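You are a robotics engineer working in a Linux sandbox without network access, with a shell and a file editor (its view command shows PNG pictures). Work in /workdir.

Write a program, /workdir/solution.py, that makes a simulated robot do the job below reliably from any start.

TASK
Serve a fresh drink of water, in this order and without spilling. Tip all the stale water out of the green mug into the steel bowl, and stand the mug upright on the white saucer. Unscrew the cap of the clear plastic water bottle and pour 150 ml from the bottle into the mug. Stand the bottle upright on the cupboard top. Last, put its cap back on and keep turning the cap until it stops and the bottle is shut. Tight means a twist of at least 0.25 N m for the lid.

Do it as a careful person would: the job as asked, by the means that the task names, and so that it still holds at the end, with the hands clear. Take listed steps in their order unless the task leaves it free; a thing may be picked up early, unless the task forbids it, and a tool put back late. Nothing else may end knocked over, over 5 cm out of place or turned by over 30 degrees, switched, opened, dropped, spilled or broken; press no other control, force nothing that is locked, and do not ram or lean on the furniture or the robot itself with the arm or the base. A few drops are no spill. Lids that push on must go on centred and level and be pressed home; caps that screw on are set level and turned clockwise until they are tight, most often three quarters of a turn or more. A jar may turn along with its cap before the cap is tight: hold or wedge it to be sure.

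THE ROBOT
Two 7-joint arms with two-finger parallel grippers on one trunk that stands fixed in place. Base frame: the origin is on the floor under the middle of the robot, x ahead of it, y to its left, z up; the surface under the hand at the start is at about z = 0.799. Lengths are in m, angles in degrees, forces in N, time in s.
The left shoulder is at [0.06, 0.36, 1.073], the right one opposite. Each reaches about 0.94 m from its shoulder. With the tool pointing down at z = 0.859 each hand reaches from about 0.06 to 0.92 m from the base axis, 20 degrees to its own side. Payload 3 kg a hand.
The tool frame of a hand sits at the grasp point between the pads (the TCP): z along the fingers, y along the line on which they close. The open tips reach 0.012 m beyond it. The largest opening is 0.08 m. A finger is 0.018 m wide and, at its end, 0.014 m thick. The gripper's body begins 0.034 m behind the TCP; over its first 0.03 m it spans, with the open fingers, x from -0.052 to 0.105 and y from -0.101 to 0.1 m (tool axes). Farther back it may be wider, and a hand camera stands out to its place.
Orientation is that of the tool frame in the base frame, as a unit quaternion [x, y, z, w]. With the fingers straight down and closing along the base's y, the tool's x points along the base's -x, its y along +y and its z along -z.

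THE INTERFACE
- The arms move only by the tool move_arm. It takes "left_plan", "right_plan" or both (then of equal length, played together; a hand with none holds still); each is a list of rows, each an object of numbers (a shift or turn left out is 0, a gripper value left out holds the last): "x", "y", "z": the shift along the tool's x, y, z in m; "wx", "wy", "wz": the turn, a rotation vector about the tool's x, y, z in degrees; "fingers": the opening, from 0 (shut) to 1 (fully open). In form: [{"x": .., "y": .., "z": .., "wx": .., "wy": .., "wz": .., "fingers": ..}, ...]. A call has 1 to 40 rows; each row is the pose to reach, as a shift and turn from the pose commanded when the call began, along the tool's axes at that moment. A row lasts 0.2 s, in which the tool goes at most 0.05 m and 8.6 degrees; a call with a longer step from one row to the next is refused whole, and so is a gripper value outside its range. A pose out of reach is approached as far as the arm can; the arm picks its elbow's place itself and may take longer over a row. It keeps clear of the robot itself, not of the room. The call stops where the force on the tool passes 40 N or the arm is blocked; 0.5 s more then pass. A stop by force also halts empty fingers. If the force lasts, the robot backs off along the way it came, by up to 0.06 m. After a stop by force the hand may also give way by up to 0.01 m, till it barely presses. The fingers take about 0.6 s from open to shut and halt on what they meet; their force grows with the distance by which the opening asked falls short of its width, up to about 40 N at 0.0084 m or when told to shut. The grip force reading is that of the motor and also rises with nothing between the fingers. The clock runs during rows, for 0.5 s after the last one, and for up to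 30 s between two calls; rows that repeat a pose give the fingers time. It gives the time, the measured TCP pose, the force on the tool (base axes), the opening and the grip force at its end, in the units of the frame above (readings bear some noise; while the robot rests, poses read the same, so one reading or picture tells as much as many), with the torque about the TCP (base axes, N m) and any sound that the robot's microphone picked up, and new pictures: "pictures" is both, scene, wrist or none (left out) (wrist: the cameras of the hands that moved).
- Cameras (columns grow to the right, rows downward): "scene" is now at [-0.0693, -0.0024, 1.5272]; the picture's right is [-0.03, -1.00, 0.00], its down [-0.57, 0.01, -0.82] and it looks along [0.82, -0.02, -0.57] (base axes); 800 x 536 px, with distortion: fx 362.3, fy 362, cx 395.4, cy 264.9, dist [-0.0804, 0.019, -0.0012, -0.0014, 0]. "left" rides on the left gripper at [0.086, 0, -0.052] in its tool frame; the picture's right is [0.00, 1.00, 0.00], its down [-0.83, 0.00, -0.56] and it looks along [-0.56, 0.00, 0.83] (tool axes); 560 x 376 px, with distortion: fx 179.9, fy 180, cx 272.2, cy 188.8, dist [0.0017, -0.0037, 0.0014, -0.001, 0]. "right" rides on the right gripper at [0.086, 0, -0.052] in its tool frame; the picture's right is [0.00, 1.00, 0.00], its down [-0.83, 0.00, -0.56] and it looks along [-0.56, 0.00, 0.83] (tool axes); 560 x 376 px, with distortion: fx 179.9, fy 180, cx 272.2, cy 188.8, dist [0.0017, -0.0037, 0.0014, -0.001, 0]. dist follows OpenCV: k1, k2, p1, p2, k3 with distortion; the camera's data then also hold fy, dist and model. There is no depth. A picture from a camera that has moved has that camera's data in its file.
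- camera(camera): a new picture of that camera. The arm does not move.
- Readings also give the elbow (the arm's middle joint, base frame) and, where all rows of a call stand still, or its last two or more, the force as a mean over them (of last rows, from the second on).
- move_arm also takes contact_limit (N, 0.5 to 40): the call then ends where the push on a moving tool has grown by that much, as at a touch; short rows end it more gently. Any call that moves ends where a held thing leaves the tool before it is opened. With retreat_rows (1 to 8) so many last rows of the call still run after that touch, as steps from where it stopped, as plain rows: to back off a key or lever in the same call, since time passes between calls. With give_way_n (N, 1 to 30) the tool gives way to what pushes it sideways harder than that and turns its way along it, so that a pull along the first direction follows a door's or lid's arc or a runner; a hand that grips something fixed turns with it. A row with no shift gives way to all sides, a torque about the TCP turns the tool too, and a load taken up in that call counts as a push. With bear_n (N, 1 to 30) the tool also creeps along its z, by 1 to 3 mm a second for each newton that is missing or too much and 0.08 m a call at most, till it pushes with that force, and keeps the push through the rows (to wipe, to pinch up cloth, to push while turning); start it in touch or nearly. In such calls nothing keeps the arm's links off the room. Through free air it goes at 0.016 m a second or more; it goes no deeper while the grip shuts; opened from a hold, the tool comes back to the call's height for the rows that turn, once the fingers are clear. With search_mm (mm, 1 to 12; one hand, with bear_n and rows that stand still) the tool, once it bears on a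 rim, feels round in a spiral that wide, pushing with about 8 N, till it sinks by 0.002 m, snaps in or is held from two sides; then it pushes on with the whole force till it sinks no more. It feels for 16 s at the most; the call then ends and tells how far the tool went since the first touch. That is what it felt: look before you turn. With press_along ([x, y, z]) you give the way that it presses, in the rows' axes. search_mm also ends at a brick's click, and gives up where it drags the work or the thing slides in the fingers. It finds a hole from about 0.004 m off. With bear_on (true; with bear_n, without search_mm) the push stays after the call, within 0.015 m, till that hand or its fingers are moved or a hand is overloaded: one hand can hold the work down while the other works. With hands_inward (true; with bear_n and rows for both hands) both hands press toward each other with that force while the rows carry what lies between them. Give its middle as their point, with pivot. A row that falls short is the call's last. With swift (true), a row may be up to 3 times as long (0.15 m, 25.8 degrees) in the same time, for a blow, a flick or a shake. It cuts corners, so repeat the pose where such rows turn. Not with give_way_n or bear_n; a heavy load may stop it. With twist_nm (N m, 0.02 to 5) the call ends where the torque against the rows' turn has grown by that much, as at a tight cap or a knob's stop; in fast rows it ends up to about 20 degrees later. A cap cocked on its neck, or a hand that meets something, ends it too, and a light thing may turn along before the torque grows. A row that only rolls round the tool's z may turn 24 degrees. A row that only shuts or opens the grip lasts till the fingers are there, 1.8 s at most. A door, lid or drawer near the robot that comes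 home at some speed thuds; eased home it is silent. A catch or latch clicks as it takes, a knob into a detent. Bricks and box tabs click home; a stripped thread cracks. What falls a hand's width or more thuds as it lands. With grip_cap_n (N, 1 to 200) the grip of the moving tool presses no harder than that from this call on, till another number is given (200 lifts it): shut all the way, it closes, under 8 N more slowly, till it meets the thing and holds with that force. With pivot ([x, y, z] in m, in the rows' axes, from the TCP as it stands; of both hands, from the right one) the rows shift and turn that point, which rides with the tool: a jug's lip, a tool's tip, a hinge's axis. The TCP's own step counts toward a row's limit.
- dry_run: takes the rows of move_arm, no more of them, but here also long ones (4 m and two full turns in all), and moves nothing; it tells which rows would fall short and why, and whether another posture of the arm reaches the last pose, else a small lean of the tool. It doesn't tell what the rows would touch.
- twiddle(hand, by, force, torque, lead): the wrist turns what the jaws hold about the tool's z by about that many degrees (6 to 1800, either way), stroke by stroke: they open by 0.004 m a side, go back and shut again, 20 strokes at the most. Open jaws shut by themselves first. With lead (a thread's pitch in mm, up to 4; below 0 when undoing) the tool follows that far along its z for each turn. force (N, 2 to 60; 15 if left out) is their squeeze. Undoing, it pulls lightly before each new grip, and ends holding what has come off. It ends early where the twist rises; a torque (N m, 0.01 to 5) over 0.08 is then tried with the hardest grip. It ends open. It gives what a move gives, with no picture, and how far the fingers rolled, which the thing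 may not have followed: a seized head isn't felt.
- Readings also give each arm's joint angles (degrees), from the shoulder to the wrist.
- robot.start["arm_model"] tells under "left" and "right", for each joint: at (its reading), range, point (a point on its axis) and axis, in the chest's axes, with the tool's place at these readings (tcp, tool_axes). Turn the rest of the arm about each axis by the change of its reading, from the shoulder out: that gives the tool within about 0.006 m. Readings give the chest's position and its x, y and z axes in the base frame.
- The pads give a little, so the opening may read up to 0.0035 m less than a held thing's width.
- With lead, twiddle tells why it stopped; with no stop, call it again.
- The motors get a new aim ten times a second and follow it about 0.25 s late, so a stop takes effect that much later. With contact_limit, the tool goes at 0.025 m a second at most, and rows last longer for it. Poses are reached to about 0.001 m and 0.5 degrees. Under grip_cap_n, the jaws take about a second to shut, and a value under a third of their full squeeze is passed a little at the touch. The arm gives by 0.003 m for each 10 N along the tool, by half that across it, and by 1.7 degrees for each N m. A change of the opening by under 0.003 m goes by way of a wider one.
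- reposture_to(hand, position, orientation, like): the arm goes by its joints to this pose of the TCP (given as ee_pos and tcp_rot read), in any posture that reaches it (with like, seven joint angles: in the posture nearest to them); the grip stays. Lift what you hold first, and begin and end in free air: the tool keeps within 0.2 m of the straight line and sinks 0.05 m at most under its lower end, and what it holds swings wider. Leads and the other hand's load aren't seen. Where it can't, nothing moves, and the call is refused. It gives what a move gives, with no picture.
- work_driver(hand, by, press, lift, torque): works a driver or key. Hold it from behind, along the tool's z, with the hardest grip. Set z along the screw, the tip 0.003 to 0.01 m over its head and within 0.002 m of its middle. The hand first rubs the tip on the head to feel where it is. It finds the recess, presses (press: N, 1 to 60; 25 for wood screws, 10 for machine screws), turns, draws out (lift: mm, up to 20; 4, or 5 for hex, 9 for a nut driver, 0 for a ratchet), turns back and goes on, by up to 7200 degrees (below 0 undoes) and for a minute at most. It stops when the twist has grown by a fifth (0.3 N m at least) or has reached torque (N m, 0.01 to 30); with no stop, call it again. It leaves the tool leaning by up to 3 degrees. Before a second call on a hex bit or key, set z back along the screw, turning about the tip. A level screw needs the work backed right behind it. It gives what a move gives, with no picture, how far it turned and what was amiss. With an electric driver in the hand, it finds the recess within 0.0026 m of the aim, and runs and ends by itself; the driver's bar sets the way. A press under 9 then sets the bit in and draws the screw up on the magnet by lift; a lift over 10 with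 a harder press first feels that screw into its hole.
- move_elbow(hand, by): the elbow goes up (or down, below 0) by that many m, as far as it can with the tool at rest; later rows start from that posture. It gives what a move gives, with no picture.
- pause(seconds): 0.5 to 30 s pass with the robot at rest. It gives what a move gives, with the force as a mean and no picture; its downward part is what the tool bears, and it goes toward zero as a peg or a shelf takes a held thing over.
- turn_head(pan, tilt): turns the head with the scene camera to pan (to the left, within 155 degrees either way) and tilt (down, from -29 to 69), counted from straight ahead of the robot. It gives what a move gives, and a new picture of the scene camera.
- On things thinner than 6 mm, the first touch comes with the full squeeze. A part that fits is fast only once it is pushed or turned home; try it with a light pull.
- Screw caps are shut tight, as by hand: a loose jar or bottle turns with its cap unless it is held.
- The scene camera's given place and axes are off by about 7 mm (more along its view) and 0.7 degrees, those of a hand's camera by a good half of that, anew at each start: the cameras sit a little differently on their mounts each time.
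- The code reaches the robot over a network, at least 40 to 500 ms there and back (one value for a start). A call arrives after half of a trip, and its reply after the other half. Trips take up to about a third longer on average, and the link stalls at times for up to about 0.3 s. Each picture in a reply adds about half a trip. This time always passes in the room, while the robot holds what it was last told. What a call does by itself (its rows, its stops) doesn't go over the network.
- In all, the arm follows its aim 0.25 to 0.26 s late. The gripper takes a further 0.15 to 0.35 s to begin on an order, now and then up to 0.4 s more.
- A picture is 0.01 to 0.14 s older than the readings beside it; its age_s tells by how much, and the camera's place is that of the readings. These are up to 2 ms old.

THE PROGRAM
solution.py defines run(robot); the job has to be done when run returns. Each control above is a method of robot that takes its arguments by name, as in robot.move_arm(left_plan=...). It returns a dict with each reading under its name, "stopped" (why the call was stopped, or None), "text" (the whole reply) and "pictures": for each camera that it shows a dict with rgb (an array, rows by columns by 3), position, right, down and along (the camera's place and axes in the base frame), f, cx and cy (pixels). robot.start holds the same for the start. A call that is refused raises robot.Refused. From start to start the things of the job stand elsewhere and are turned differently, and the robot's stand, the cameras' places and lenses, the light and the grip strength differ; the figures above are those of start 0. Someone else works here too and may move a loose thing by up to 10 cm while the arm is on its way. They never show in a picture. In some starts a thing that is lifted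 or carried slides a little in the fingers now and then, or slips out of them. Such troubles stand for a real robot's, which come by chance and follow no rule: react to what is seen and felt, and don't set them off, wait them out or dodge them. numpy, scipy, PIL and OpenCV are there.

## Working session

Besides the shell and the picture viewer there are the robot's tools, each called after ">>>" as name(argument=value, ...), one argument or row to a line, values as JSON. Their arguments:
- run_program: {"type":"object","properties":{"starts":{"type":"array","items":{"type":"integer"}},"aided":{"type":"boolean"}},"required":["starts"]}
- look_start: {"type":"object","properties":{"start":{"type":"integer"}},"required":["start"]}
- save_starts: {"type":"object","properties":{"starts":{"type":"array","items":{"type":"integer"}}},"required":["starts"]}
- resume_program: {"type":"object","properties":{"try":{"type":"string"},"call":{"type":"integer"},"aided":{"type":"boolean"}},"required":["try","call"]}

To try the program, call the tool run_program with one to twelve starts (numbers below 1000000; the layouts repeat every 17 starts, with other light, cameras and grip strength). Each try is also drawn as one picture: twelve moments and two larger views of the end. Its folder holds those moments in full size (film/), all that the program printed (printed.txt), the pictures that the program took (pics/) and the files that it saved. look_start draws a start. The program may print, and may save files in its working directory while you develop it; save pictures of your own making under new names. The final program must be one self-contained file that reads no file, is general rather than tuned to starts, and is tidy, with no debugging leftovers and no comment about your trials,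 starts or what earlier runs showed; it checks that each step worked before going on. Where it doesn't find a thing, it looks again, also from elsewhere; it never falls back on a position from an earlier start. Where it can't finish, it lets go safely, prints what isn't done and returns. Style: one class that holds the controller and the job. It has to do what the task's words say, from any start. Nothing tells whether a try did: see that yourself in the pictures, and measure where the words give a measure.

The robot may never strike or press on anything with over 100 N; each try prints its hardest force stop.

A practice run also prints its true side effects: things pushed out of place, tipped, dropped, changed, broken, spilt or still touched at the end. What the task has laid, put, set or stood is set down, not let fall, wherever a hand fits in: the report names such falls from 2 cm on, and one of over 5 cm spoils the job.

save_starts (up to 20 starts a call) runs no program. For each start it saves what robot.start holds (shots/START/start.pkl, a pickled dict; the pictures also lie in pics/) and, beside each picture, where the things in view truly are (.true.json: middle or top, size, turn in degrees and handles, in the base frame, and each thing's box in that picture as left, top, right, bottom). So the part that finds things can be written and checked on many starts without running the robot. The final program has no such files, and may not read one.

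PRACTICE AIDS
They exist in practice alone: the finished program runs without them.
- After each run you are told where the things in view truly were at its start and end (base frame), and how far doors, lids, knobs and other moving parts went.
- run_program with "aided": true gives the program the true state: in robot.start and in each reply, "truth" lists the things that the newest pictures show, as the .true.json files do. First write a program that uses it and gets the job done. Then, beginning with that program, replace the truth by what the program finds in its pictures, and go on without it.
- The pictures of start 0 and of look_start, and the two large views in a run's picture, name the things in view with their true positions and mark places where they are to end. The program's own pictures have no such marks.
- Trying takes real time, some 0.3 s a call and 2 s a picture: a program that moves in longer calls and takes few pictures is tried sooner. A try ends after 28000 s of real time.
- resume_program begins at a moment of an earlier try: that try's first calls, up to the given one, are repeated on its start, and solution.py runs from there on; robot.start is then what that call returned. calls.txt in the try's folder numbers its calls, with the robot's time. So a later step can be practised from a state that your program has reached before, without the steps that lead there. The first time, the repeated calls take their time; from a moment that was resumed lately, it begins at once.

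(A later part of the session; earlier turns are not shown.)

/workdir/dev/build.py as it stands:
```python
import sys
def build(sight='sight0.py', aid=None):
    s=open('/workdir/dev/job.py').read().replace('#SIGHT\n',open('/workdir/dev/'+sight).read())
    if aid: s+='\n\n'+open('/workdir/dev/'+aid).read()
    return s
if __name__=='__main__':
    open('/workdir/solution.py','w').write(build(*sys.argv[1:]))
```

```bash
cd /workdir/dev; wc -l job.py sight1.py build.py aid.py fake.py; sed -n 1,420p job.py
```

```text
 1112 job.py
  267 sight1.py
    7 build.py
   48 aid.py
  110 fake.py
 1544 total
"""Serve a fresh drink of water with a two-armed robot."""
import itertools
import math
from types import SimpleNamespace

import cv2
import numpy as np
from scipy.ndimage import binary_closing, binary_opening, find_objects, gaussian_filter1d, label, maximum_filter
from scipy.spatial.transform import Rotation

TABLE = 0.80                # height of the cupboard top
HIGH = 1.2                  # a tool this high is clear of all that stands there
LOOKOUTS = ((0.68, 0.06, 0.27), (0.72, 0.06, 0.4), (0.78, -0.02, 0.2), (0.66, 0.12, 0.34))    # x, y, hands aside
ROW_TIME = 0.2
NEWTON_PER_ML = 0.00981
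DRINK_ML = 150
DRIBBLE_ML = 3               # what still runs out while the bottle is raised again
TIGHT_NM = 0.5
ATTEMPTS = 10
OTHER = {'left': 'right', 'right': 'left'}
OUTWARD = {'left': 1, 'right': -1}
CAMERAS = ('left', 'right', 'scene')
LOOSE = ('mug', 'bottle', 'saucer', 'bowl')

# Things as upright cylinders: offset along the heading, radius, height.
SHAPES = {
    'mug': [(0, 0.040, 0.095), (0.052, 0.012, 0.087), (0.066, 0.012, 0.087)],
    'bottle': [(0, 0.033, 0.15), (0, 0.024, 0.18), (0, 0.017, 0.216)],
    'bowl': [(0, 0.082, 0.071)],
    'saucer': [(0, 0.075, 0.02)],
    'kettle': [(0, 0.115, 0.05), (0, 0.085, 0.24), (0.09, 0.022, 0.205), (0.12, 0.022, 0.205)],
}
LIPS = {'mug': (0.039, 0.095), 'bottle': (0.012, 0.213)}    # radius, height
CAP_SEAT = np.array([0, 0, 0.203, 0])       # the tight cap's edge above the bottle's foot
MOST_SLIDE = {'mug': 0.009, 'bottle': 0.04}     # beyond this the thing is gripped anew
WELL = 0.006                # height of the saucer's well
ML_PER_DEGREE = 20          # what the bottle gives for each further degree of tilt
WEIGHING_ML = 16            # scatter of a weighing that lasts one second

# What the cameras go by: the rims of flat things (material, radius, height),
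# the curves of handles (material, radii, heights), the least fit that counts,
# and the outline of an open finger's pad in a plane across the hand camera's view.
RIMS = {'saucer': ('plain', 0.0755, 0.02), 'bowl': ('plain', 0.081, 0.0685), 'kettle': ('dark', 0.058, 0.214)}
HANDLES = {
    'mug': ('green', (0.05, 0.06, 0.068, 0.072, 0.071, 0.066, 0.058), (0.081, 0.079, 0.072, 0.06, 0.048, 0.037, 0.027)),
    'kettle': ('dark', (0.09, 0.105, 0.122, 0.124, 0.124, 0.11), (0.198, 0.195, 0.17, 0.13, 0.09, 0.063)),
}
LEAST_FIT = {'mug': 0.3, 'saucer': 0.3, 'bowl': 0.25, 'kettle': 0.3, 'cap': 0.4, 'label': 0.4,
             'label top': 0.2, 'neck': 0.12}
THIN = ('label', 'label top', 'neck')       # marks that are fine lines
PAD = np.array([(0.0391, 0.0302), (0.0494, 0.0302), (0.0567, 0.044),
                (0.0501, 0.0544), (0.0417, 0.0544), (0.0367, 0.04)])
PAD_DEPTH = 0.095

# Carried things and the hand as spheres: x, y, z, radius.
RING = [(math.cos(a), math.sin(a)) for a in np.arange(10) * math.pi / 5]
LOADS = {
    'mug': [(0, 0, 0.039, 0.039), (0, 0, 0.056, 0.039)]
    + [(0.06, 0, z, 0.016) for z in (0.03, 0.05, 0.07)]
    + [(0.038 * c, 0.038 * s, z, 0.002) for c, s in RING for z in (0.002, 0.093)],
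    'bottle': [(0, 0, z, 0.032) for z in (0.032, 0.06, 0.09, 0.12)]
    + [(0, 0, 0.15, 0.025), (0, 0, 0.175, 0.019), (0, 0, 0.198, 0.015)]
    + [(0.03 * c, 0.03 * s, 0.002, 0.002) for c, s in RING],
    'cap': [(0, 0, 0.008, 0.016)],
}
HAND = (
    [(0, y, -0.064, 0.03) for y in np.linspace(-0.072, 0.072, 7)]
    + [(x, y, -0.048, 0.015) for x in (-0.008, 0.008) for y in (-0.088, 0.088)]
    + [(-0.032, 0, -0.05, 0.02), (-0.032, 0, -0.075, 0.02)]
    + [(0.09, 0, -0.06, 0.03), (0.05, 0, -0.075, 0.02)]
    + [(0, 0, z, 0.046) for z in (-0.125, -0.16, -0.2, -0.24)]
    + [(0, y, -0.125, 0.028) for y in (-0.065, 0.065)]
)
FINGER = [(0.007, 0.003, 0.010), (0.011, -0.014, 0.012), (0.016, -0.028, 0.013)]


def shift(x=0.0, y=0.0, z=0.0):
    pose = np.eye(4)
    pose[:3, 3] = x, y, z
    return pose


def turn(axis, degrees):
    pose = np.eye(4)
    pose[:3, :3] = Rotation.from_euler(axis, degrees, degrees=True).as_matrix()
    return pose


def frame(place):
    """Upright frames for places: x, y, height above the cupboard top, heading."""
    place = np.asarray(place, float)
    angle = np.radians(place[..., 3])
    poses = np.zeros(place.shape[:-1] + (4, 4))
    poses[..., 0, 0] = poses[..., 1, 1] = np.cos(angle)
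    poses[..., 1, 0] = np.sin(angle)
    poses[..., 0, 1] = -np.sin(angle)
    poses[..., 2, 2] = poses[..., 3, 3] = 1
    poses[..., :3, 3] = place[..., :3] + (0, 0, TABLE)
    return poses


def toward(degrees):
    return np.stack([np.cos(np.radians(degrees)), np.sin(np.radians(degrees))], -1)


def bearing(vector):
    return np.degrees(np.arctan2(vector[..., 1], vector[..., 0]))


def wrap(degrees):
    return (degrees + 180) % 360 - 180


def ramp(values, low, high):
    return np.clip((values - low) / (high - low), 0, 1)


def lattice(reach, step):
    """Offsets out to that reach along x, y and z."""
    counts = np.round(np.divide(reach, step))
    return np.stack(np.meshgrid(*[np.arange(-n, n + 1) * step for n in counts], indexing='ij'), -1)


def climb(rate, centre, reach, step):
    """The point near the centre that rates highest, found on ever finer lattices."""
    while step > 0.0002:
        points = centre + lattice(reach, step).reshape(-1, 3)
        centre = points[rate(points, step).argmax()]
        reach, step = 1.5 * step * np.sign(reach), step / 2
    return centre


SIDEWAYS = turn('y', 90) @ turn('z', 180)       # fingers ahead, camera on top
DOWNWARD = turn('y', 180)                       # fingers down, camera behind
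MUG_GRIP = shift(-0.007, 0, 0.07) @ turn('y', 3) @ SIDEWAYS
BOTTLE_GRIP = shift(-0.001, 0, 0.07) @ SIDEWAYS
LIFT = np.array([0, 0, 0.025, 0])               # how high things are carried
CAP_GRIP = shift(0, 0, 0.013) @ DOWNWARD


class Waiter:
    """Sees, plans, moves, and does the job with that.

    A step that does not work raises RuntimeError; the job then frees the
    hands, looks again and goes on from what it finds.
    """

    def __init__(self, robot):
        self.robot = robot
        self.readings = dict(robot.start)
        self.arms = {hand: self.arm_model(hand) for hand in OTHER}
        self.holds = {hand: self.hold(DOWNWARD) for hand in OTHER}
        self.places = {}        # thing: x, y, height of its foot, heading
        self.fixtures = [(0.8, 0, 0.3, 0.8, 0, TABLE + 0.27)]       # further obstacles, the cupboard first
        self.front = None       # x of the cupboard's front edge
        self.random = np.random.default_rng(0)
        self.mug_emptied = False
        self.poured = 0.0
        self.cap = 'tight'      # or 'loose', or 'off'
        self.doubts = {}        # thing: covariance of its x and y
        self.lookouts = itertools.cycle(LOOKOUTS)
        self.aside = None       # how far to the side of a spot a hand stands to watch it
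        self.opened = None      # how cap and bottle stood when they parted
        self.mounts = {}        # camera: how far it sits from its given place
        self.woods = {}         # camera: the colour of the cupboard top in its pictures
        self.overview = None    # the views and obstacles of the last survey

    # ------------------------------------------------------------ kinematics

    def arm_model(self, hand):
        model = self.robot.start['arm_model'][hand]
        chest = np.array(self.robot.start['chest position'])
        axes = np.array(model['axis']) / np.linalg.norm(model['axis'], axis=1)[:, None]
        cross = np.cross(np.eye(3), axes[:, None])
        tool = shift(*(chest + model['tcp']))
        tool[:3, :3] = Rotation.from_matrix(np.transpose(model['tool_axes'])).as_matrix()
        low, high = np.radians(model['range']).T
        return SimpleNamespace(zero=np.radians(model['at']), axes=axes, cross=cross, tool=tool,
                               points=chest + model['point'], low=low, high=high)

    def shoulder(self, hand):
        return self.arms[hand].points[0, :2]

    def wrist(self, hand, poses):
        """About where the wrist is at these tool poses, counted from the shoulder."""
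        return (poses @ shift(z=-0.21))[..., :3, 3] - self.arms[hand].points[0]

    def forward(self, hand, joints):
        """Tool poses, joint axes and joint places for many postures at once."""
        arm = self.arms[hand]
        angle = (joints - arm.zero)[..., None, None]
        turns = np.eye(3) + np.sin(angle) * arm.cross + (1 - np.cos(angle)) * (arm.cross @ arm.cross)
        links = np.tile(np.eye(4), (len(joints), 7, 1, 1))
        links[..., :3, :3] = turns
        links[..., :3, 3] = arm.points - (turns @ arm.points[..., None])[..., 0]
        for k in range(1, 7):
            links[:, k] = links[:, k - 1] @ links[:, k]
        axes = (links[..., :3, :3] @ arm.axes[..., None])[..., 0]
        points = (links[..., :3, :3] @ arm.points[..., None])[..., 0] + links[..., :3, 3]
        return links[:, 6] @ arm.tool, axes, points

    def solve(self, hand, pose, joints, rounds):
        """Least joint motion to a pose, as the arm does it; also which postures got there."""
        arm = self.arms[hand]
        for _ in range(rounds):
            tools, axes, points = self.forward(hand, joints)
            twist = tools[:, :3, :3] @ pose[:3, :3].T
            spin = (twist - twist.swapaxes(1, 2))[:, (1, 2, 0), (2, 0, 1)]
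            error = np.hstack([pose[:3, 3] - tools[:, :3, 3], 0.15 * spin])
            size = np.linalg.norm(error, axis=1) + (np.trace(twist, axis1=1, axis2=2) < 1) * 0.1
            if size.max() < 0.0003:
                break
            jacobian = np.concatenate([np.cross(axes, tools[:, None, :3, 3] - points), 0.3 * axes], 2)
            damping = (1e-5 + 0.1 * size ** 2)[:, None, None] * np.eye(6)
            step = jacobian @ np.linalg.solve(jacobian.swapaxes(1, 2) @ jacobian + damping, error[..., None])
            joints = np.clip(joints + step[..., 0], arm.low, arm.high)
        return joints, size < 0.002

    def arm_spheres(self, hand, joints):
        _, axes, points = self.forward(hand, joints)
        elbow, wrist, plate = points[:, 3], points[:, 4], -OUTWARD[hand] * axes[:, 5]
        forearm = [wrist + share * (elbow - wrist) for share in (0, 0.25, 0.5, 0.75, 1)]
        centres = forearm + [wrist + 0.075 * plate, forearm[1] + 0.06 * plate, (wrist + points[:, 6]) / 2]
        return np.stack(centres, 1), np.array([0.06, 0.06, 0.06, 0.065, 0.085, 0.055, 0.045, 0.05])

    # ------------------------------------------------------------- clearance

    @staticmethod
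    def hold(grip, opening=0.08, name=None, heading=0.0):
        """How a hand stands to a frame, and the thing in that frame that it carries, if any."""
        fingers = [(0, side * (opening / 2 + y), z, r) for y, z, r in FINGER for side in (-1, 1)]
        load = None
        if name:
            load = np.array(LOADS[name])
            seen = np.linalg.inv(grip) @ turn('z', heading)
            load[:, :3] = load[:, :3] @ seen[:3, :3].T + seen[:3, 3]
        return SimpleNamespace(grip=grip, opening=opening, name=name, heading=heading,
                               spheres=np.array(HAND + fingers), load=load, seat=None, slide=0.0)

    def body(self, hand, loaded=True):
        """An arm, its hand and its load as they stand: centres and radii of spheres."""
        links, radii = self.arm_spheres(hand, self.joints(hand))
        spheres = self.hold(DOWNWARD, self.width(hand)).spheres
        if loaded and self.holds[hand].name:
            spheres = np.vstack([spheres, self.holds[hand].load])
        return np.vstack([links[0], self.centres(self.pose(hand), spheres)]), np.r_[radii, spheres[:, 3]]

    def blocks(self, ignore=()):
        """Obstacles as rounded boxes: x, y, half length, half width, rounding, top."""
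        blocks = list(self.fixtures)
        for name, (x, y, foot, heading) in self.places.items():
            if name in SHAPES and name not in ignore:
                blocks += [(*((x, y) + offset * toward(heading)), 0, 0, radius, TABLE + foot + height)
                           for offset, radius, height in SHAPES[name]]
        return np.array(blocks)

    @staticmethod
    def centres(poses, spheres):
        return spheres[:, :3] @ poses[..., :3, :3].swapaxes(-1, -2) + poses[..., None, :3, 3]

    @staticmethod
    def gap(centres, radii, blocks):
        x, y, z = (centres[..., None, k] for k in range(3))
        beside = np.hypot(np.maximum(np.abs(x - blocks[:, 0]) - blocks[:, 2], 0),
                          np.maximum(np.abs(y - blocks[:, 1]) - blocks[:, 3], 0)) - blocks[:, 4]
        above = z - blocks[:, 5]
        apart = np.hypot(np.maximum(beside, 0), np.maximum(above, 0)) + np.minimum(np.maximum(beside, above), 0)
        return (apart.min(-1) - radii).min(-1)

    def clearance(self, poses, hold, ignore=()):
        """Free space round the hand and its load at each tool pose. The load may stand."""
        blocks = self.blocks((*ignore, hold.name))
        blocks[0, 5] -= 0.01
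        gap = self.gap(self.centres(poses, hold.spheres), hold.spheres[:, 3], blocks)
        if hold.name:
            blocks[0, 5] -= 0.02
            gap = np.minimum(gap, self.gap(self.centres(poses, hold.load), hold.load[:, 3], blocks))
        return gap

    @staticmethod
    def crowding(gap):
        return (np.maximum(0.03 - gap, 0) / 0.03) ** 2

    def strain(self, hand, poses, joints, ignore=()):
        """For each starting posture, how hard the arm finds a path; infinite if it cannot follow."""
        arm, blocks, spheres = self.arms[hand], self.blocks(ignore), self.holds[hand].spheres
        others, other_radii = self.body(OTHER[hand], loaded=False)
        costs, alive = np.full(len(joints), np.inf), np.arange(len(joints))
        worst = np.zeros(len(joints))
        for pose in self.spread(poses, 0.04, 12):
            joints, reached = self.solve(hand, pose, joints, 8)
            centres, radii = self.arm_spheres(hand, joints)
            apart = np.linalg.norm(centres[:, :, None] - others, axis=-1) - other_radii - radii[:, None]
            hands = np.linalg.norm(self.centres(pose, spheres)[:, None] - others, axis=-1) - other_radii - spheres[:, 3:]
            gap = np.minimum(self.gap(centres, radii, blocks), np.minimum(apart.min((1, 2)), hands.min()) - 0.01)
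            margin = np.degrees(np.minimum(joints - arm.low, arm.high - joints).min(1))
            elbow = centres[:, 4] - arm.points[0]
            awkward = 3 * np.maximum(0.2 - elbow[:, 2], 0) + 3 * np.maximum(-OUTWARD[hand] * elbow[:, 1] - 0.1, 0)
            worst = np.maximum(worst, np.maximum(1 - margin / 15, 0) ** 2 + 2 * self.crowding(gap) + awkward)
            keep = reached & (gap > 0)
            joints, alive, worst = joints[keep], alive[keep], worst[keep]
            if not len(alive):
                break
        costs[alive] = worst
        return costs

    def best_posture(self, hand, poses, ignore=()):
        """The posture at the first pose from which the whole path is easiest, and its strain."""
        arm, now = self.arms[hand], self.joints(hand)
        seeds = self.random.uniform(arm.low, arm.high, (90, 7))
        seeds[:, :3] = np.radians(self.random.uniform((-60, 0, -80), (60, 70, 80), (90, 3)))
        joints, reached = self.solve(hand, poses[0], np.vstack([now, seeds]), 40)
        joints = joints[reached]
        if not len(joints):
            return None, np.inf
        costs = self.strain(hand, poses, joints, ignore) + 0.03 * np.abs(joints - now).sum(1)
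        return joints[costs.argmin()], costs.min()

    # ----------------------------------------------------------------- paths

    @staticmethod
    def spread(poses, step, degrees):
        """The poses with enough others between them."""
        path = [poses[0]]
        for first, second in zip(poses[:-1], poses[1:]):
            change = np.linalg.inv(first) @ second
            spin = Rotation.from_matrix(change[:3, :3]).as_rotvec()
            count = math.ceil(max(np.linalg.norm(change[:3, 3]) / step,
                                  np.degrees(np.linalg.norm(spin)) / degrees) - 1e-3)
            for share in np.arange(1, count + 1) / max(count, 1):
                part = shift(*(share * change[:3, 3]))
                part[:3, :3] = Rotation.from_rotvec(share * spin).as_matrix()
                path.append(first @ part)

    def route(self, hand, hold, start, goal):
        """Tool poses of a low, short and free way between two places, or None."""
        start, goal = np.asarray(start, float), np.asarray(goal, float)
        lowest = min(start[2], goal[2])
        heights = sorted({max(h, lowest) for h in (0, 0.045, 0.1, 0.15, 0.25, start[2], goal[2])})
        detours = [(0, 0)] + [d * toward(a) for d in (0.06, 0.13, 0.2) for a in range(0, 360, 45)]
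        ways = []
        for height, detour, share in itertools.product(heights, detours, (0.5, 0, 1)):
            up, over = start.copy(), goal.copy()
            up[2], over[2] = max(start[2], height), max(goal[2], height)
            via = (up + over) / 2 + (*detour, 0, (share - 0.5) * (goal[3] - start[3]))
            ways.append((start, up, via, over, goal))
        ways = np.array(ways)
        efforts = np.linalg.norm(np.diff(ways, axis=1) * (1, 1, 1, 0.001), axis=-1).sum(1)
        if hold.name:
            efforts += 3 * ways[:, 2, 2] + 3 * np.maximum(self.front + 0.02 - ways[:, 2, 0], 0)
        least = min(0.005, self.clearance(frame([start, goal]) @ hold.grip, hold).min() - 0.002)
        best, best_cost = None, np.inf
        for k in np.argsort(efforts, kind='stable'):
            if efforts[k] >= best_cost:
                break
            along = np.r_[0, np.cumsum(np.linalg.norm(np.diff(ways[k], axis=0) * (1, 1, 1, 0.002), axis=1))]
            marks = np.unique(np.r_[along, np.arange(0, along[-1], 0.02)].round(4))
            poses = frame(np.stack([np.interp(marks, along, column) for column in ways[k].T], 1)) @ hold.grip
            gaps = self.clearance(poses, hold)
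            stretch = np.maximum(np.linalg.norm(self.wrist(hand, poses), axis=1) - 0.74, 0)
            cost = efforts[k] + (0.1 * self.crowding(gaps) + 3 * stretch).sum()
            if gaps.min() >= least and cost < best_cost:
                best, best_cost = poses, cost
        return best

    def overhead(self, hand, hold, place):
        """The place from which the hand comes down to this one: high, and at an easy reach."""
        tool = (frame(place) @ hold.grip)[:3, 3]
        ray = tool[:2] - self.shoulder(hand)
        reach = np.linalg.norm(ray)
        return place + np.r_[ray * (np.clip(reach, 0.55, 0.68) / reach - 1), HIGH - tool[2], 0]

    def tilted(self, hold, lip, heading, way, tilt):
        """Tool poses that tip the load about its lip, at x, y and heights; way 1 is to the left."""
        radius, height = LIPS[hold.name]
        places = np.stack(np.broadcast_arrays(*lip, heading), -1)
        return frame(places) @ turn('x', -way * tilt) @ shift(0, -way * radius, -height) @ hold.grip

    def tipping(self, hold, target, heading, way, tilts, sweep=0.0):
        """A pouring path with the lip as low as there is room; it comes in from sweep away."""
        heights = np.arange(0.36, 0.12, -0.005)
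        spots, lows = [], []
        for tilt in tilts:
            back = sweep * (1 - math.sin(math.radians(min(tilt * 1.4, 90))))
            spots.append(target - back * toward(heading + 90 * way))
            poses = self.tilted(hold, (*spots[-1], heights), heading, way, tilt)
            free = (self.clearance(poses, hold) > 0.02) & (poses[:, 2, 3] > TABLE + 0.115)
            lows.append(heights[max(np.cumprod(free).sum() - 1, 0)])
        lows = np.maximum.accumulate(lows[::-1])[::-1]
        return np.array([self.tilted(hold, (*spot, low), heading, way, tilt)
                         for spot, low, tilt in zip(spots, lows, tilts)])

    # ---------------------------------------------------------------- motion

    def call(self, control, **arguments):
        try:
            reply = getattr(self.robot, control)(**arguments)
        except self.robot.Refused as refusal:
            raise RuntimeError(f'{control} was refused: {refusal}') from refusal
        self.readings.update(reply)
        return reply

    def pose(self, hand):
        pose = shift(*self.readings[hand + '_ee_pos'])
        pose[:3, :3] = Rotation.from_quat(self.readings[hand + '_tcp_rot']).as_matrix()
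        return pose

    def joints(self, hand):
        return np.radians([self.readings[hand + '_joint angles']])

    def width(self, hand):
        return self.readings[hand + '_gripper_width']

    @staticmethod
    def place_of(pose, hold):
        pose = pose @ np.linalg.inv(hold.grip)
        return np.r_[pose[:3, 3] - (0, 0, TABLE), bearing(pose[:3, 0])]

    def place(self, hand):
```

```bash
cd /workdir/dev; sed -n 420,780p job.py
```

```text
    def place(self, hand):
        return self.place_of(self.pose(hand), self.holds[hand])

    def lean(self, hand):
        """By how many degrees the load is tilted."""
        return math.degrees(math.acos(min((self.pose(hand) @ np.linalg.inv(self.holds[hand].grip))[2, 2], 1)))

    def move(self, hand, poses, speed=0.12, rate=35, fingers=None, **options):
        """Follow the poses; False if the arm was stopped on the way."""
        path = self.spread([self.pose(hand), *poses], speed * ROW_TIME, rate * ROW_TIME)
        path = path[1:] if len(path) > 1 else path
        for part in np.array_split(path, math.ceil(len(path) / 40)):
            changes = np.linalg.inv(self.pose(hand)) @ part
            spins = Rotation.from_matrix(changes[:, :3, :3]).as_rotvec(degrees=True)
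            rows = [dict(zip(('x', 'y', 'z', 'wx', 'wy', 'wz'), row))
                    for row in np.hstack([changes[:, :3, 3], spins]).tolist()]
            if fingers is not None:
                rows = [dict(row, fingers=fingers / 0.08) for row in rows]
            if self.call('move_arm', **{hand + '_plan': rows}, **options)['stopped']:
                return False
        return True

    def follow(self, hand, poses, **options):
        """Follow a path through free air to its end, and check that the load is still there."""
        arrived = self.move(hand, poses, **options)
        self.check_load(hand)
        if not arrived:
            raise RuntimeError(f'the {hand} arm was stopped: {self.readings["stopped"]}')
        if np.linalg.norm(self.pose(hand)[:3, 3] - poses[-1][:3, 3]) > 0.015:
            raise RuntimeError(f'the {hand} arm fell short')

    def can_follow(self, hand, poses):
        return self.strain(hand, [self.pose(hand), *poses], self.joints(hand), [self.holds[hand].name])[0] < np.inf

    def way_to(self, hand, goal):
        start = self.place(hand)
        return self.route(hand, self.holds[hand], start, np.r_[goal[:3], start[3] + wrap(goal[3] - start[3])])

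    def travel(self, hand, goal, above=0.0, **options):
        """Go to a place by a free way, or only as far as that way stays above a height."""
        hold, path = self.holds[hand], self.way_to(hand, goal)
        if path is None:
            raise RuntimeError(f'there is no free way for the {hand} hand')
        path = path[:max(np.sum(path[:, 2, 3] > above), 1)]
        self.follow(hand, path, fingers=None if hold.name else hold.opening, **options)

    def is_low(self, hand):
        return self.pose(hand)[2, 3] < HIGH - 0.02

    def rise(self, hand):
        if self.is_low(hand):
            self.travel(hand, self.overhead(hand, self.holds[hand], self.place(hand)))

    def reposture(self, hand, pose, joints):
        self.call('reposture_to', hand=hand, position=pose[:3, 3].tolist(), like=np.degrees(joints).tolist(),
                  orientation=Rotation.from_matrix(pose[:3, :3]).as_quat().tolist())

    def grip(self, hand, opening):
        self.call('move_arm', **{hand + '_plan': [{'fingers': opening / 0.08}]})
        return self.width(hand)

    def weigh(self, hand, seconds):
        return -self.call('pause', seconds=seconds)[hand + '_mean force'][2]

    def carried(self, name):
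        return any(hold.name == name for hold in self.holds.values())

    def check_load(self, hand):
        hold = self.holds[hand]
        if hold.name and self.width(hand) < 0.6 * hold.opening:
            self.places[hold.name] = self.place(hand) * (1, 1, 0, 1)
            self.holds[hand] = self.hold(hold.grip, min(hold.opening + 0.03, 0.08))
            raise RuntimeError(f'the {hold.name} slipped out of the fingers')

    def watch(self, hand, spot):
        """Bring a hand to where its camera sees the spot from that hand's side."""
        self.rise(hand)
        if not self.holds[hand].name:
            self.holds[hand] = self.hold(DOWNWARD)
        ray = np.array([spot[0], spot[1] + self.aside * OUTWARD[hand]]) - self.shoulder(hand)
        tool = self.shoulder(hand) + ray * min(1, 0.68 / np.linalg.norm(ray))
        pose = frame((*tool, HIGH - TABLE, -80 * OUTWARD[hand])) @ DOWNWARD
        joints, strain = self.best_posture(hand, [pose])
        if strain == np.inf:
            raise RuntimeError(f'the {hand} hand finds no place to look from')
        self.reposture(hand, pose, joints)

#SIGHT

    # ------------------------------------------------------ taking and putting

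    def plan_take(self, hand, name, grip, opening, heading, onward):
        """The way in to a grip, in a posture that also suits the onward path; or None."""
        place = np.r_[self.places[name][:3], heading]
        waiting = self.hold(grip @ shift(z=-0.06), opening)
        way_in = self.route(hand, waiting, self.overhead(hand, waiting, place), place)
        if way_in is None:
            return None
        joints, strain = self.best_posture(hand, [*way_in, frame(place) @ grip, *onward], [name])
        if strain == np.inf:
            return None
        return SimpleNamespace(hand=hand, name=name, grip=grip, waiting=waiting, place=place,
                               entry=way_in[0], joints=joints, onward=onward, cost=strain)

    @staticmethod
    def cheapest(planner, options, tries):
        """The best plan that the planner makes of a few options: each a cost and its arguments."""
        best = None
        for cost, *arguments in sorted(options, key=lambda option: option[0])[:tries]:
            if cost == np.inf or (best and best.cost < cost + 0.5):
                break
            plan = planner(*arguments)
            if plan:
                plan.cost += cost
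                best = plan if best is None or plan.cost < best.cost else best
        return best

    def approach_gap(self, places, grip, opening, name):
        """Free space round a hand that closes in on the thing at each of the places."""
        poses = frame(places)[:, None] @ grip @ np.array([shift(z=-back) for back in (0, 0.03, 0.06)])
        return self.clearance(poses, self.hold(grip, opening), [name]).min(1)

    def aim(self, plan, exact):
        """Look again and give the place to grip the thing at, unless it was moved."""
        before = self.places[plan.name]
        if not self.look([plan.hand], plan.name) and exact:
            raise RuntimeError(f'the {plan.name} is not to be seen before the fingers')
        now = self.places[plan.name]
        if np.linalg.norm(now[:2] - plan.place[:2]) > 0.02 or abs(wrap(now[3] - before[3])) > 25:
            raise RuntimeError(f'the {plan.name} is no longer where it was')
        return np.r_[now[:3], plan.place[3]]

    def take(self, plan, width):
        """Close in on a thing, looking on the way, and grip it where it is that wide."""
        hand, name = plan.hand, plan.name
        self.rise(hand)
        self.reposture(hand, plan.entry, plan.joints)
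        self.holds[hand] = plan.waiting
        self.travel(hand, self.aim(plan, False), above=TABLE + LIPS[name][1] + 0.08)
        self.travel(hand, self.aim(plan, False), contact_limit=5)
        place = self.aim(plan, True)
        self.holds[hand] = self.hold(plan.grip, plan.waiting.opening)
        self.follow(hand, [frame(place) @ plan.grip @ shift(z=-0.045)])
        for _ in range(3):
            self.move(hand, [frame(place) @ plan.grip], speed=0.025, contact_limit=5)
            if plan.waiting.opening < width + 0.01:
                place = self.aim(plan, True)
            if np.linalg.norm(self.place(hand)[:3] - place[:3]) < 0.004:
                break
        else:
            raise RuntimeError(f'the fingers do not get round the {name}')
        self.close(hand, name, width)

    def close(self, hand, name, width):
        """Shut the fingers on the standing thing between them."""
        if abs(self.grip(hand, 0) - width) > 0.004:
            raise RuntimeError(f'the fingers did not close on the {name}')
        place = self.place(hand)
        heading = self.places[name][3] if name in HANDLES else place[3]
        self.holds[hand] = self.hold(self.holds[hand].grip, width, name, heading - place[3])
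        self.places[name] = np.r_[place[:2], self.places[name][2], heading]

    def reseat(self, hand):
        """Measure how the load has slid since it was lifted, allow for that, and give the new part of it."""
        old = self.holds[hand]
        seat = None if old.seat is None else self.seat(hand, old.seat - (0, 0, 0.014), (0, 0.002, 0.02))
        if seat is None or seat[2] > -0.004:
            return 0.0
        new = self.holds[hand] = self.hold(shift(z=-seat[2]) @ old.grip, old.opening, old.name, old.heading)
        new.seat, new.slide = old.seat, old.slide - seat[2]
        if new.slide > MOST_SLIDE[new.name]:
            raise RuntimeError(f'the {new.name} has slid too far in the fingers')
        return -seat[2]

    def lift(self, hand):
        """Raise the load to carrying height, and check that it hangs there."""
        self.holds[hand].seat = self.seat(hand, np.zeros(3), (0.007, 0.004, 0))
        for _ in range(3):
            self.follow(hand, [frame(self.place(hand) * (1, 1, 0, 1) + LIFT) @ self.holds[hand].grip], speed=0.04)
            if not self.reseat(hand):
                break
        if self.weigh(hand, 1) < 1.5:
            raise RuntimeError(f'the {self.holds[hand].name} did not come up with the hand')

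    def carry(self, hand, goals):
        """Take the load to the first of the goals, each a path, that the arm can follow to its end."""
        for path in goals:
            way = self.way_to(hand, self.place_of(path[0], self.holds[hand]))
            if way is not None and self.can_follow(hand, [*way, *path]):
                self.follow(hand, way)
                return path
        raise RuntimeError(f'the {self.holds[hand].name} cannot be brought where it is needed')

    def undisturbed(self, hand, name):
        """Whether the load still sits as it did, and the thing that it is taken to stands where it stood."""
        before = self.places[name]
        if not self.look([OTHER[hand]], name):
            raise RuntimeError(f'the {name} is not to be seen')
        return not self.reseat(hand) and np.linalg.norm(self.places[name][:2] - before[:2]) < 0.006

    def carry_to(self, hand, name, goals):
        """Carry the load to a thing, and after it if it has been moved meanwhile."""
        for _ in range(4):
            path = self.carry(hand, goals(hand, self.holds[hand]))
            if self.undisturbed(hand, name):
                return path
        raise RuntimeError(f'the {name} does not stay in one place')

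    def set_down(self, hand, level=0.0):
        """Lower the load straight down until it stands, and its weight is off the hand."""
        hold, place = self.holds[hand], self.place(hand)
        place[2] = level - 0.008
        reached = self.move(hand, [frame(place) @ hold.grip], speed=0.015, contact_limit=3)
        self.check_load(hand)
        if reached or self.place(hand)[2] > level + 0.035:
            raise RuntimeError(f'the {hold.name} did not come to stand')
        self.move(hand, [shift(z=-0.001) @ self.pose(hand)])
        self.places[hold.name] = self.place(hand) * (1, 1, 0, 1) + (0, 0, level, hold.heading)
        self.doubts[hold.name] = 0.003 ** 2 * np.eye(2)

    def put_down(self, hand, place):
        """Stand the load on the cupboard top at that place, or else at the nearest with room."""
        hold, (spots, _) = self.holds[hand], self.spots('bottle' if self.holds[hand].name == 'bottle' else 'mug')
        spots = np.vstack([place[:2], spots[np.argsort(np.linalg.norm(spots - place[:2], axis=1))]])
        places = np.c_[spots, np.zeros(len(spots)), np.full(len(spots), place[3])]
        places = places[self.clearance(frame(places) @ hold.grip, hold) > 0.002]
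        self.carry(hand, ([frame(each + LIFT) @ hold.grip] for each in places[:30]))
        self.set_down(hand)

    def let_go(self, hand):
        """Open the fingers and draw the hand back from what was between them, as far as there is room."""
        hold = self.holds[hand]
        hold = self.holds[hand] = self.hold(hold.grip, min(hold.opening + 0.03 * bool(hold.name), 0.08))
        self.grip(hand, hold.opening)
        poses = np.array([self.pose(hand) @ shift(z=-back) for back in (0.06, 0.04, 0.02, 0)])
        self.move(hand, [poses[np.minimum(self.clearance(poses, hold), 0.003).argmax()]], speed=0.06)

    def spots(self, name):
        """Places near the front edge with room for the thing, and how much room each has."""
        spots = np.array(list(itertools.product(self.front + np.arange(0.04, 0.2, 0.012),
                                                np.arange(-0.2, 0.4, 0.012))))
        centres = np.c_[spots, np.full(len(spots), TABLE)][:, None]
        room = self.gap(centres, SHAPES[name][0][1], self.blocks([name])[1:])
        keep = (room > 0.008) & self.is_bare(spots, name)
        room = np.minimum(room, spots[:, 0] - self.front - SHAPES[name][0][1] + 0.015)
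        return spots[keep], room[keep]

    # --------------------------------------------------------------- the mug

    def mug_pours(self, hand, hold):
        """Ways to tip the mug over the bowl, the nearest to its middle first."""
        ray = self.places['bowl'][:2] - self.shoulder(hand)
        way = -OUTWARD[hand]
        for short, swing in itertools.product((0.01, 0.025, 0.04), (25, 45, 0)):
            if np.linalg.norm(ray) - short < 0.935:
                heading = bearing(ray) - way * swing
                lip = self.places['bowl'][:2] - short * toward(bearing(ray)) - 0.012 * toward(heading + 90 * way)
                path = self.tipping(hold, lip, heading, way, np.arange(0, 121, 10))
                if path[-1, 2, 3] < TABLE + 0.25:
                    yield path

    def saucer_paths(self, hand, hold):
        """Ways down on to the saucer, the roomiest first."""
        saucer = self.places['saucer']
        swings = np.arange(-15, 76, 5)
        headings = bearing(saucer[:2] - self.shoulder(hand)) + OUTWARD[hand] * swings
        places = np.stack(np.broadcast_arrays(*saucer[:2], WELL, headings), 1)
        gaps = np.minimum(self.approach_gap(places + (0, 0, 0.02, 0), hold.grip, 0.08, 'mug'),
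                          self.clearance(frame(places) @ hold.grip, hold, ['saucer']))
        costs = self.crowding(gaps) + 0.002 * np.abs(swings - 30)
        return [frame([places[k] + (0, 0, 0.035, 0), places[k]]) @ hold.grip
                for k in np.argsort(costs) if gaps[k] > 0.004]

    def mug_onward(self, hand, hold, place):
        """The whole path of the gripped mug, by way of the bowl to the saucer; or None."""
        path, place = [], place + LIFT
        if not self.mug_emptied:
            pour = next(self.mug_pours(hand, hold), None)
            if pour is None:
                return None
            over_bowl = self.place_of(pour[0], hold)
            way = self.route(hand, hold, place, over_bowl)
            if way is None:
                return None
            path, place = [*way, *pour, *pour[::-1]], over_bowl
        for descent in self.saucer_paths(hand, hold)[:3]:
            way = self.route(hand, hold, place, self.place_of(descent[0], hold))
            if way is not None:
                return [*path, *way, *descent]
        return None

    def side_costs(self, hand, places):
        """How well the mug can be gripped from the side at these places and headings."""
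        gaps = self.approach_gap(places, MUG_GRIP, 0.08, 'mug')
        rays = places[:, :2] - self.shoulder(hand)
        swings = OUTWARD[hand] * wrap(places[:, 3] - bearing(rays))
        return np.where(gaps > 0.008, self.crowding(gaps) + ((swings - 25) / 70) ** 2, np.inf)

    def plan_mug_grip(self, hand, most_cost):
        """A grip round the mug's body with the handle on the far side, or None."""
        def planner(place):
            onward = self.mug_onward(hand, self.hold(MUG_GRIP, 0.078, 'mug', mug[3] - place[3]), place)
            return onward and self.plan_take(hand, 'mug', MUG_GRIP, 0.08, place[3], onward)

        mug = self.places['mug']
        turns = np.arange(-56, 57, 7.0)
        places = np.stack(np.broadcast_arrays(*mug[:3], wrap(mug[3] + turns)), 1)
        costs = self.side_costs(hand, places) + (turns / 100) ** 2
        return self.cheapest(planner, [option for option in zip(costs, places) if option[0] < most_cost], 4)

    def plan_pinch(self, goal):
        """A pinch on the rim from above that takes the mug to the goal, or None."""
        def planner(hand, grip, place):
            hold = self.hold(grip, 0.006, 'mug', mug[3] - place[3])
            way = self.route(hand, hold, place + LIFT, place + change + LIFT)
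            plan = way is not None and self.plan_take(hand, 'mug', grip, 0.036, place[3], way)
            if plan:
                plan.cost += 5 * np.ptp(way[:, 2, 3])
            return plan

        mug = self.places['mug']
        change = np.r_[goal[:2] - mug[:2], -mug[2], wrap(goal[3] - mug[3])]
        options = []
        for hand, lean, side in itertools.product(OTHER, (0, 20), (-1, 1)):
            grip = shift(0, side * 0.0365, 0.071) @ turn('y', -lean) @ DOWNWARD
            headings = np.arange(-240, 240, 15.0)
            headings = headings[np.abs(wrap(headings + side * 90 - mug[3])) > 45]
            places = np.stack(np.broadcast_arrays(*mug[:3], headings), 1)
            both = np.stack([places, places + change])
            gaps = np.minimum(*(self.approach_gap(each, grip, 0.036, 'mug') for each in both))
            wrists = self.wrist(hand, frame(both) @ grip)
            reach = np.linalg.norm(wrists, axis=-1).max(0)
            wound = np.abs(OUTWARD[hand] * (both[..., 3] - bearing(wrists)) + 45).max(0)
            costs = self.crowding(gaps) + 0.02 * lean + 8 * np.maximum(reach - 0.7, 0) + (wound / 200) ** 4
            costs[(gaps < 0.01) | (reach > 0.785) | (wound > 160)] = np.inf
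            options += [(cost, hand, grip, place) for cost, place in zip(costs, places)]
        return self.cheapest(planner, options, 6)

    def plan_restaging(self, hand):
        """Where and how to move the mug so that this hand can grip its body, or None."""
        mug = self.places['mug']
        spots, room = self.spots('mug')
        headings = np.arange(-40, 61, 10.0) * -OUTWARD[hand]
        places = np.array([(*spot, 0, heading) for spot in spots for heading in headings]).reshape(-1, 4)
        handles = places[:, 3] + np.clip(wrap(mug[3] - places[:, 3]), -30, 30)
        goals = np.c_[places[:, :3], handles]
        standing = self.hold(np.eye(4), name='mug')
        gaps = self.gap(self.centres(frame(goals), standing.load), standing.load[:, 3], self.blocks(['mug'])[1:])
        costs = self.side_costs(hand, places) + 2 * self.crowding(gaps) + np.abs(wrap(handles - mug[3])) / 400 \
            + 2 * np.linalg.norm(places[:, :2] - mug[:2], axis=1) + 2 * (places[:, 1] > self.places['bottle'][1])
        for _ in range(8):
            if not np.any(costs < np.inf):
                break
            k = costs.argmin()
            pinch = self.plan_pinch(goals[k])
            if pinch:
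                self.places['mug'] = goals[k]
                grippable = self.plan_mug_grip(hand, 1.2)
                self.places['mug'] = mug
                if grippable:
                    return pinch
```

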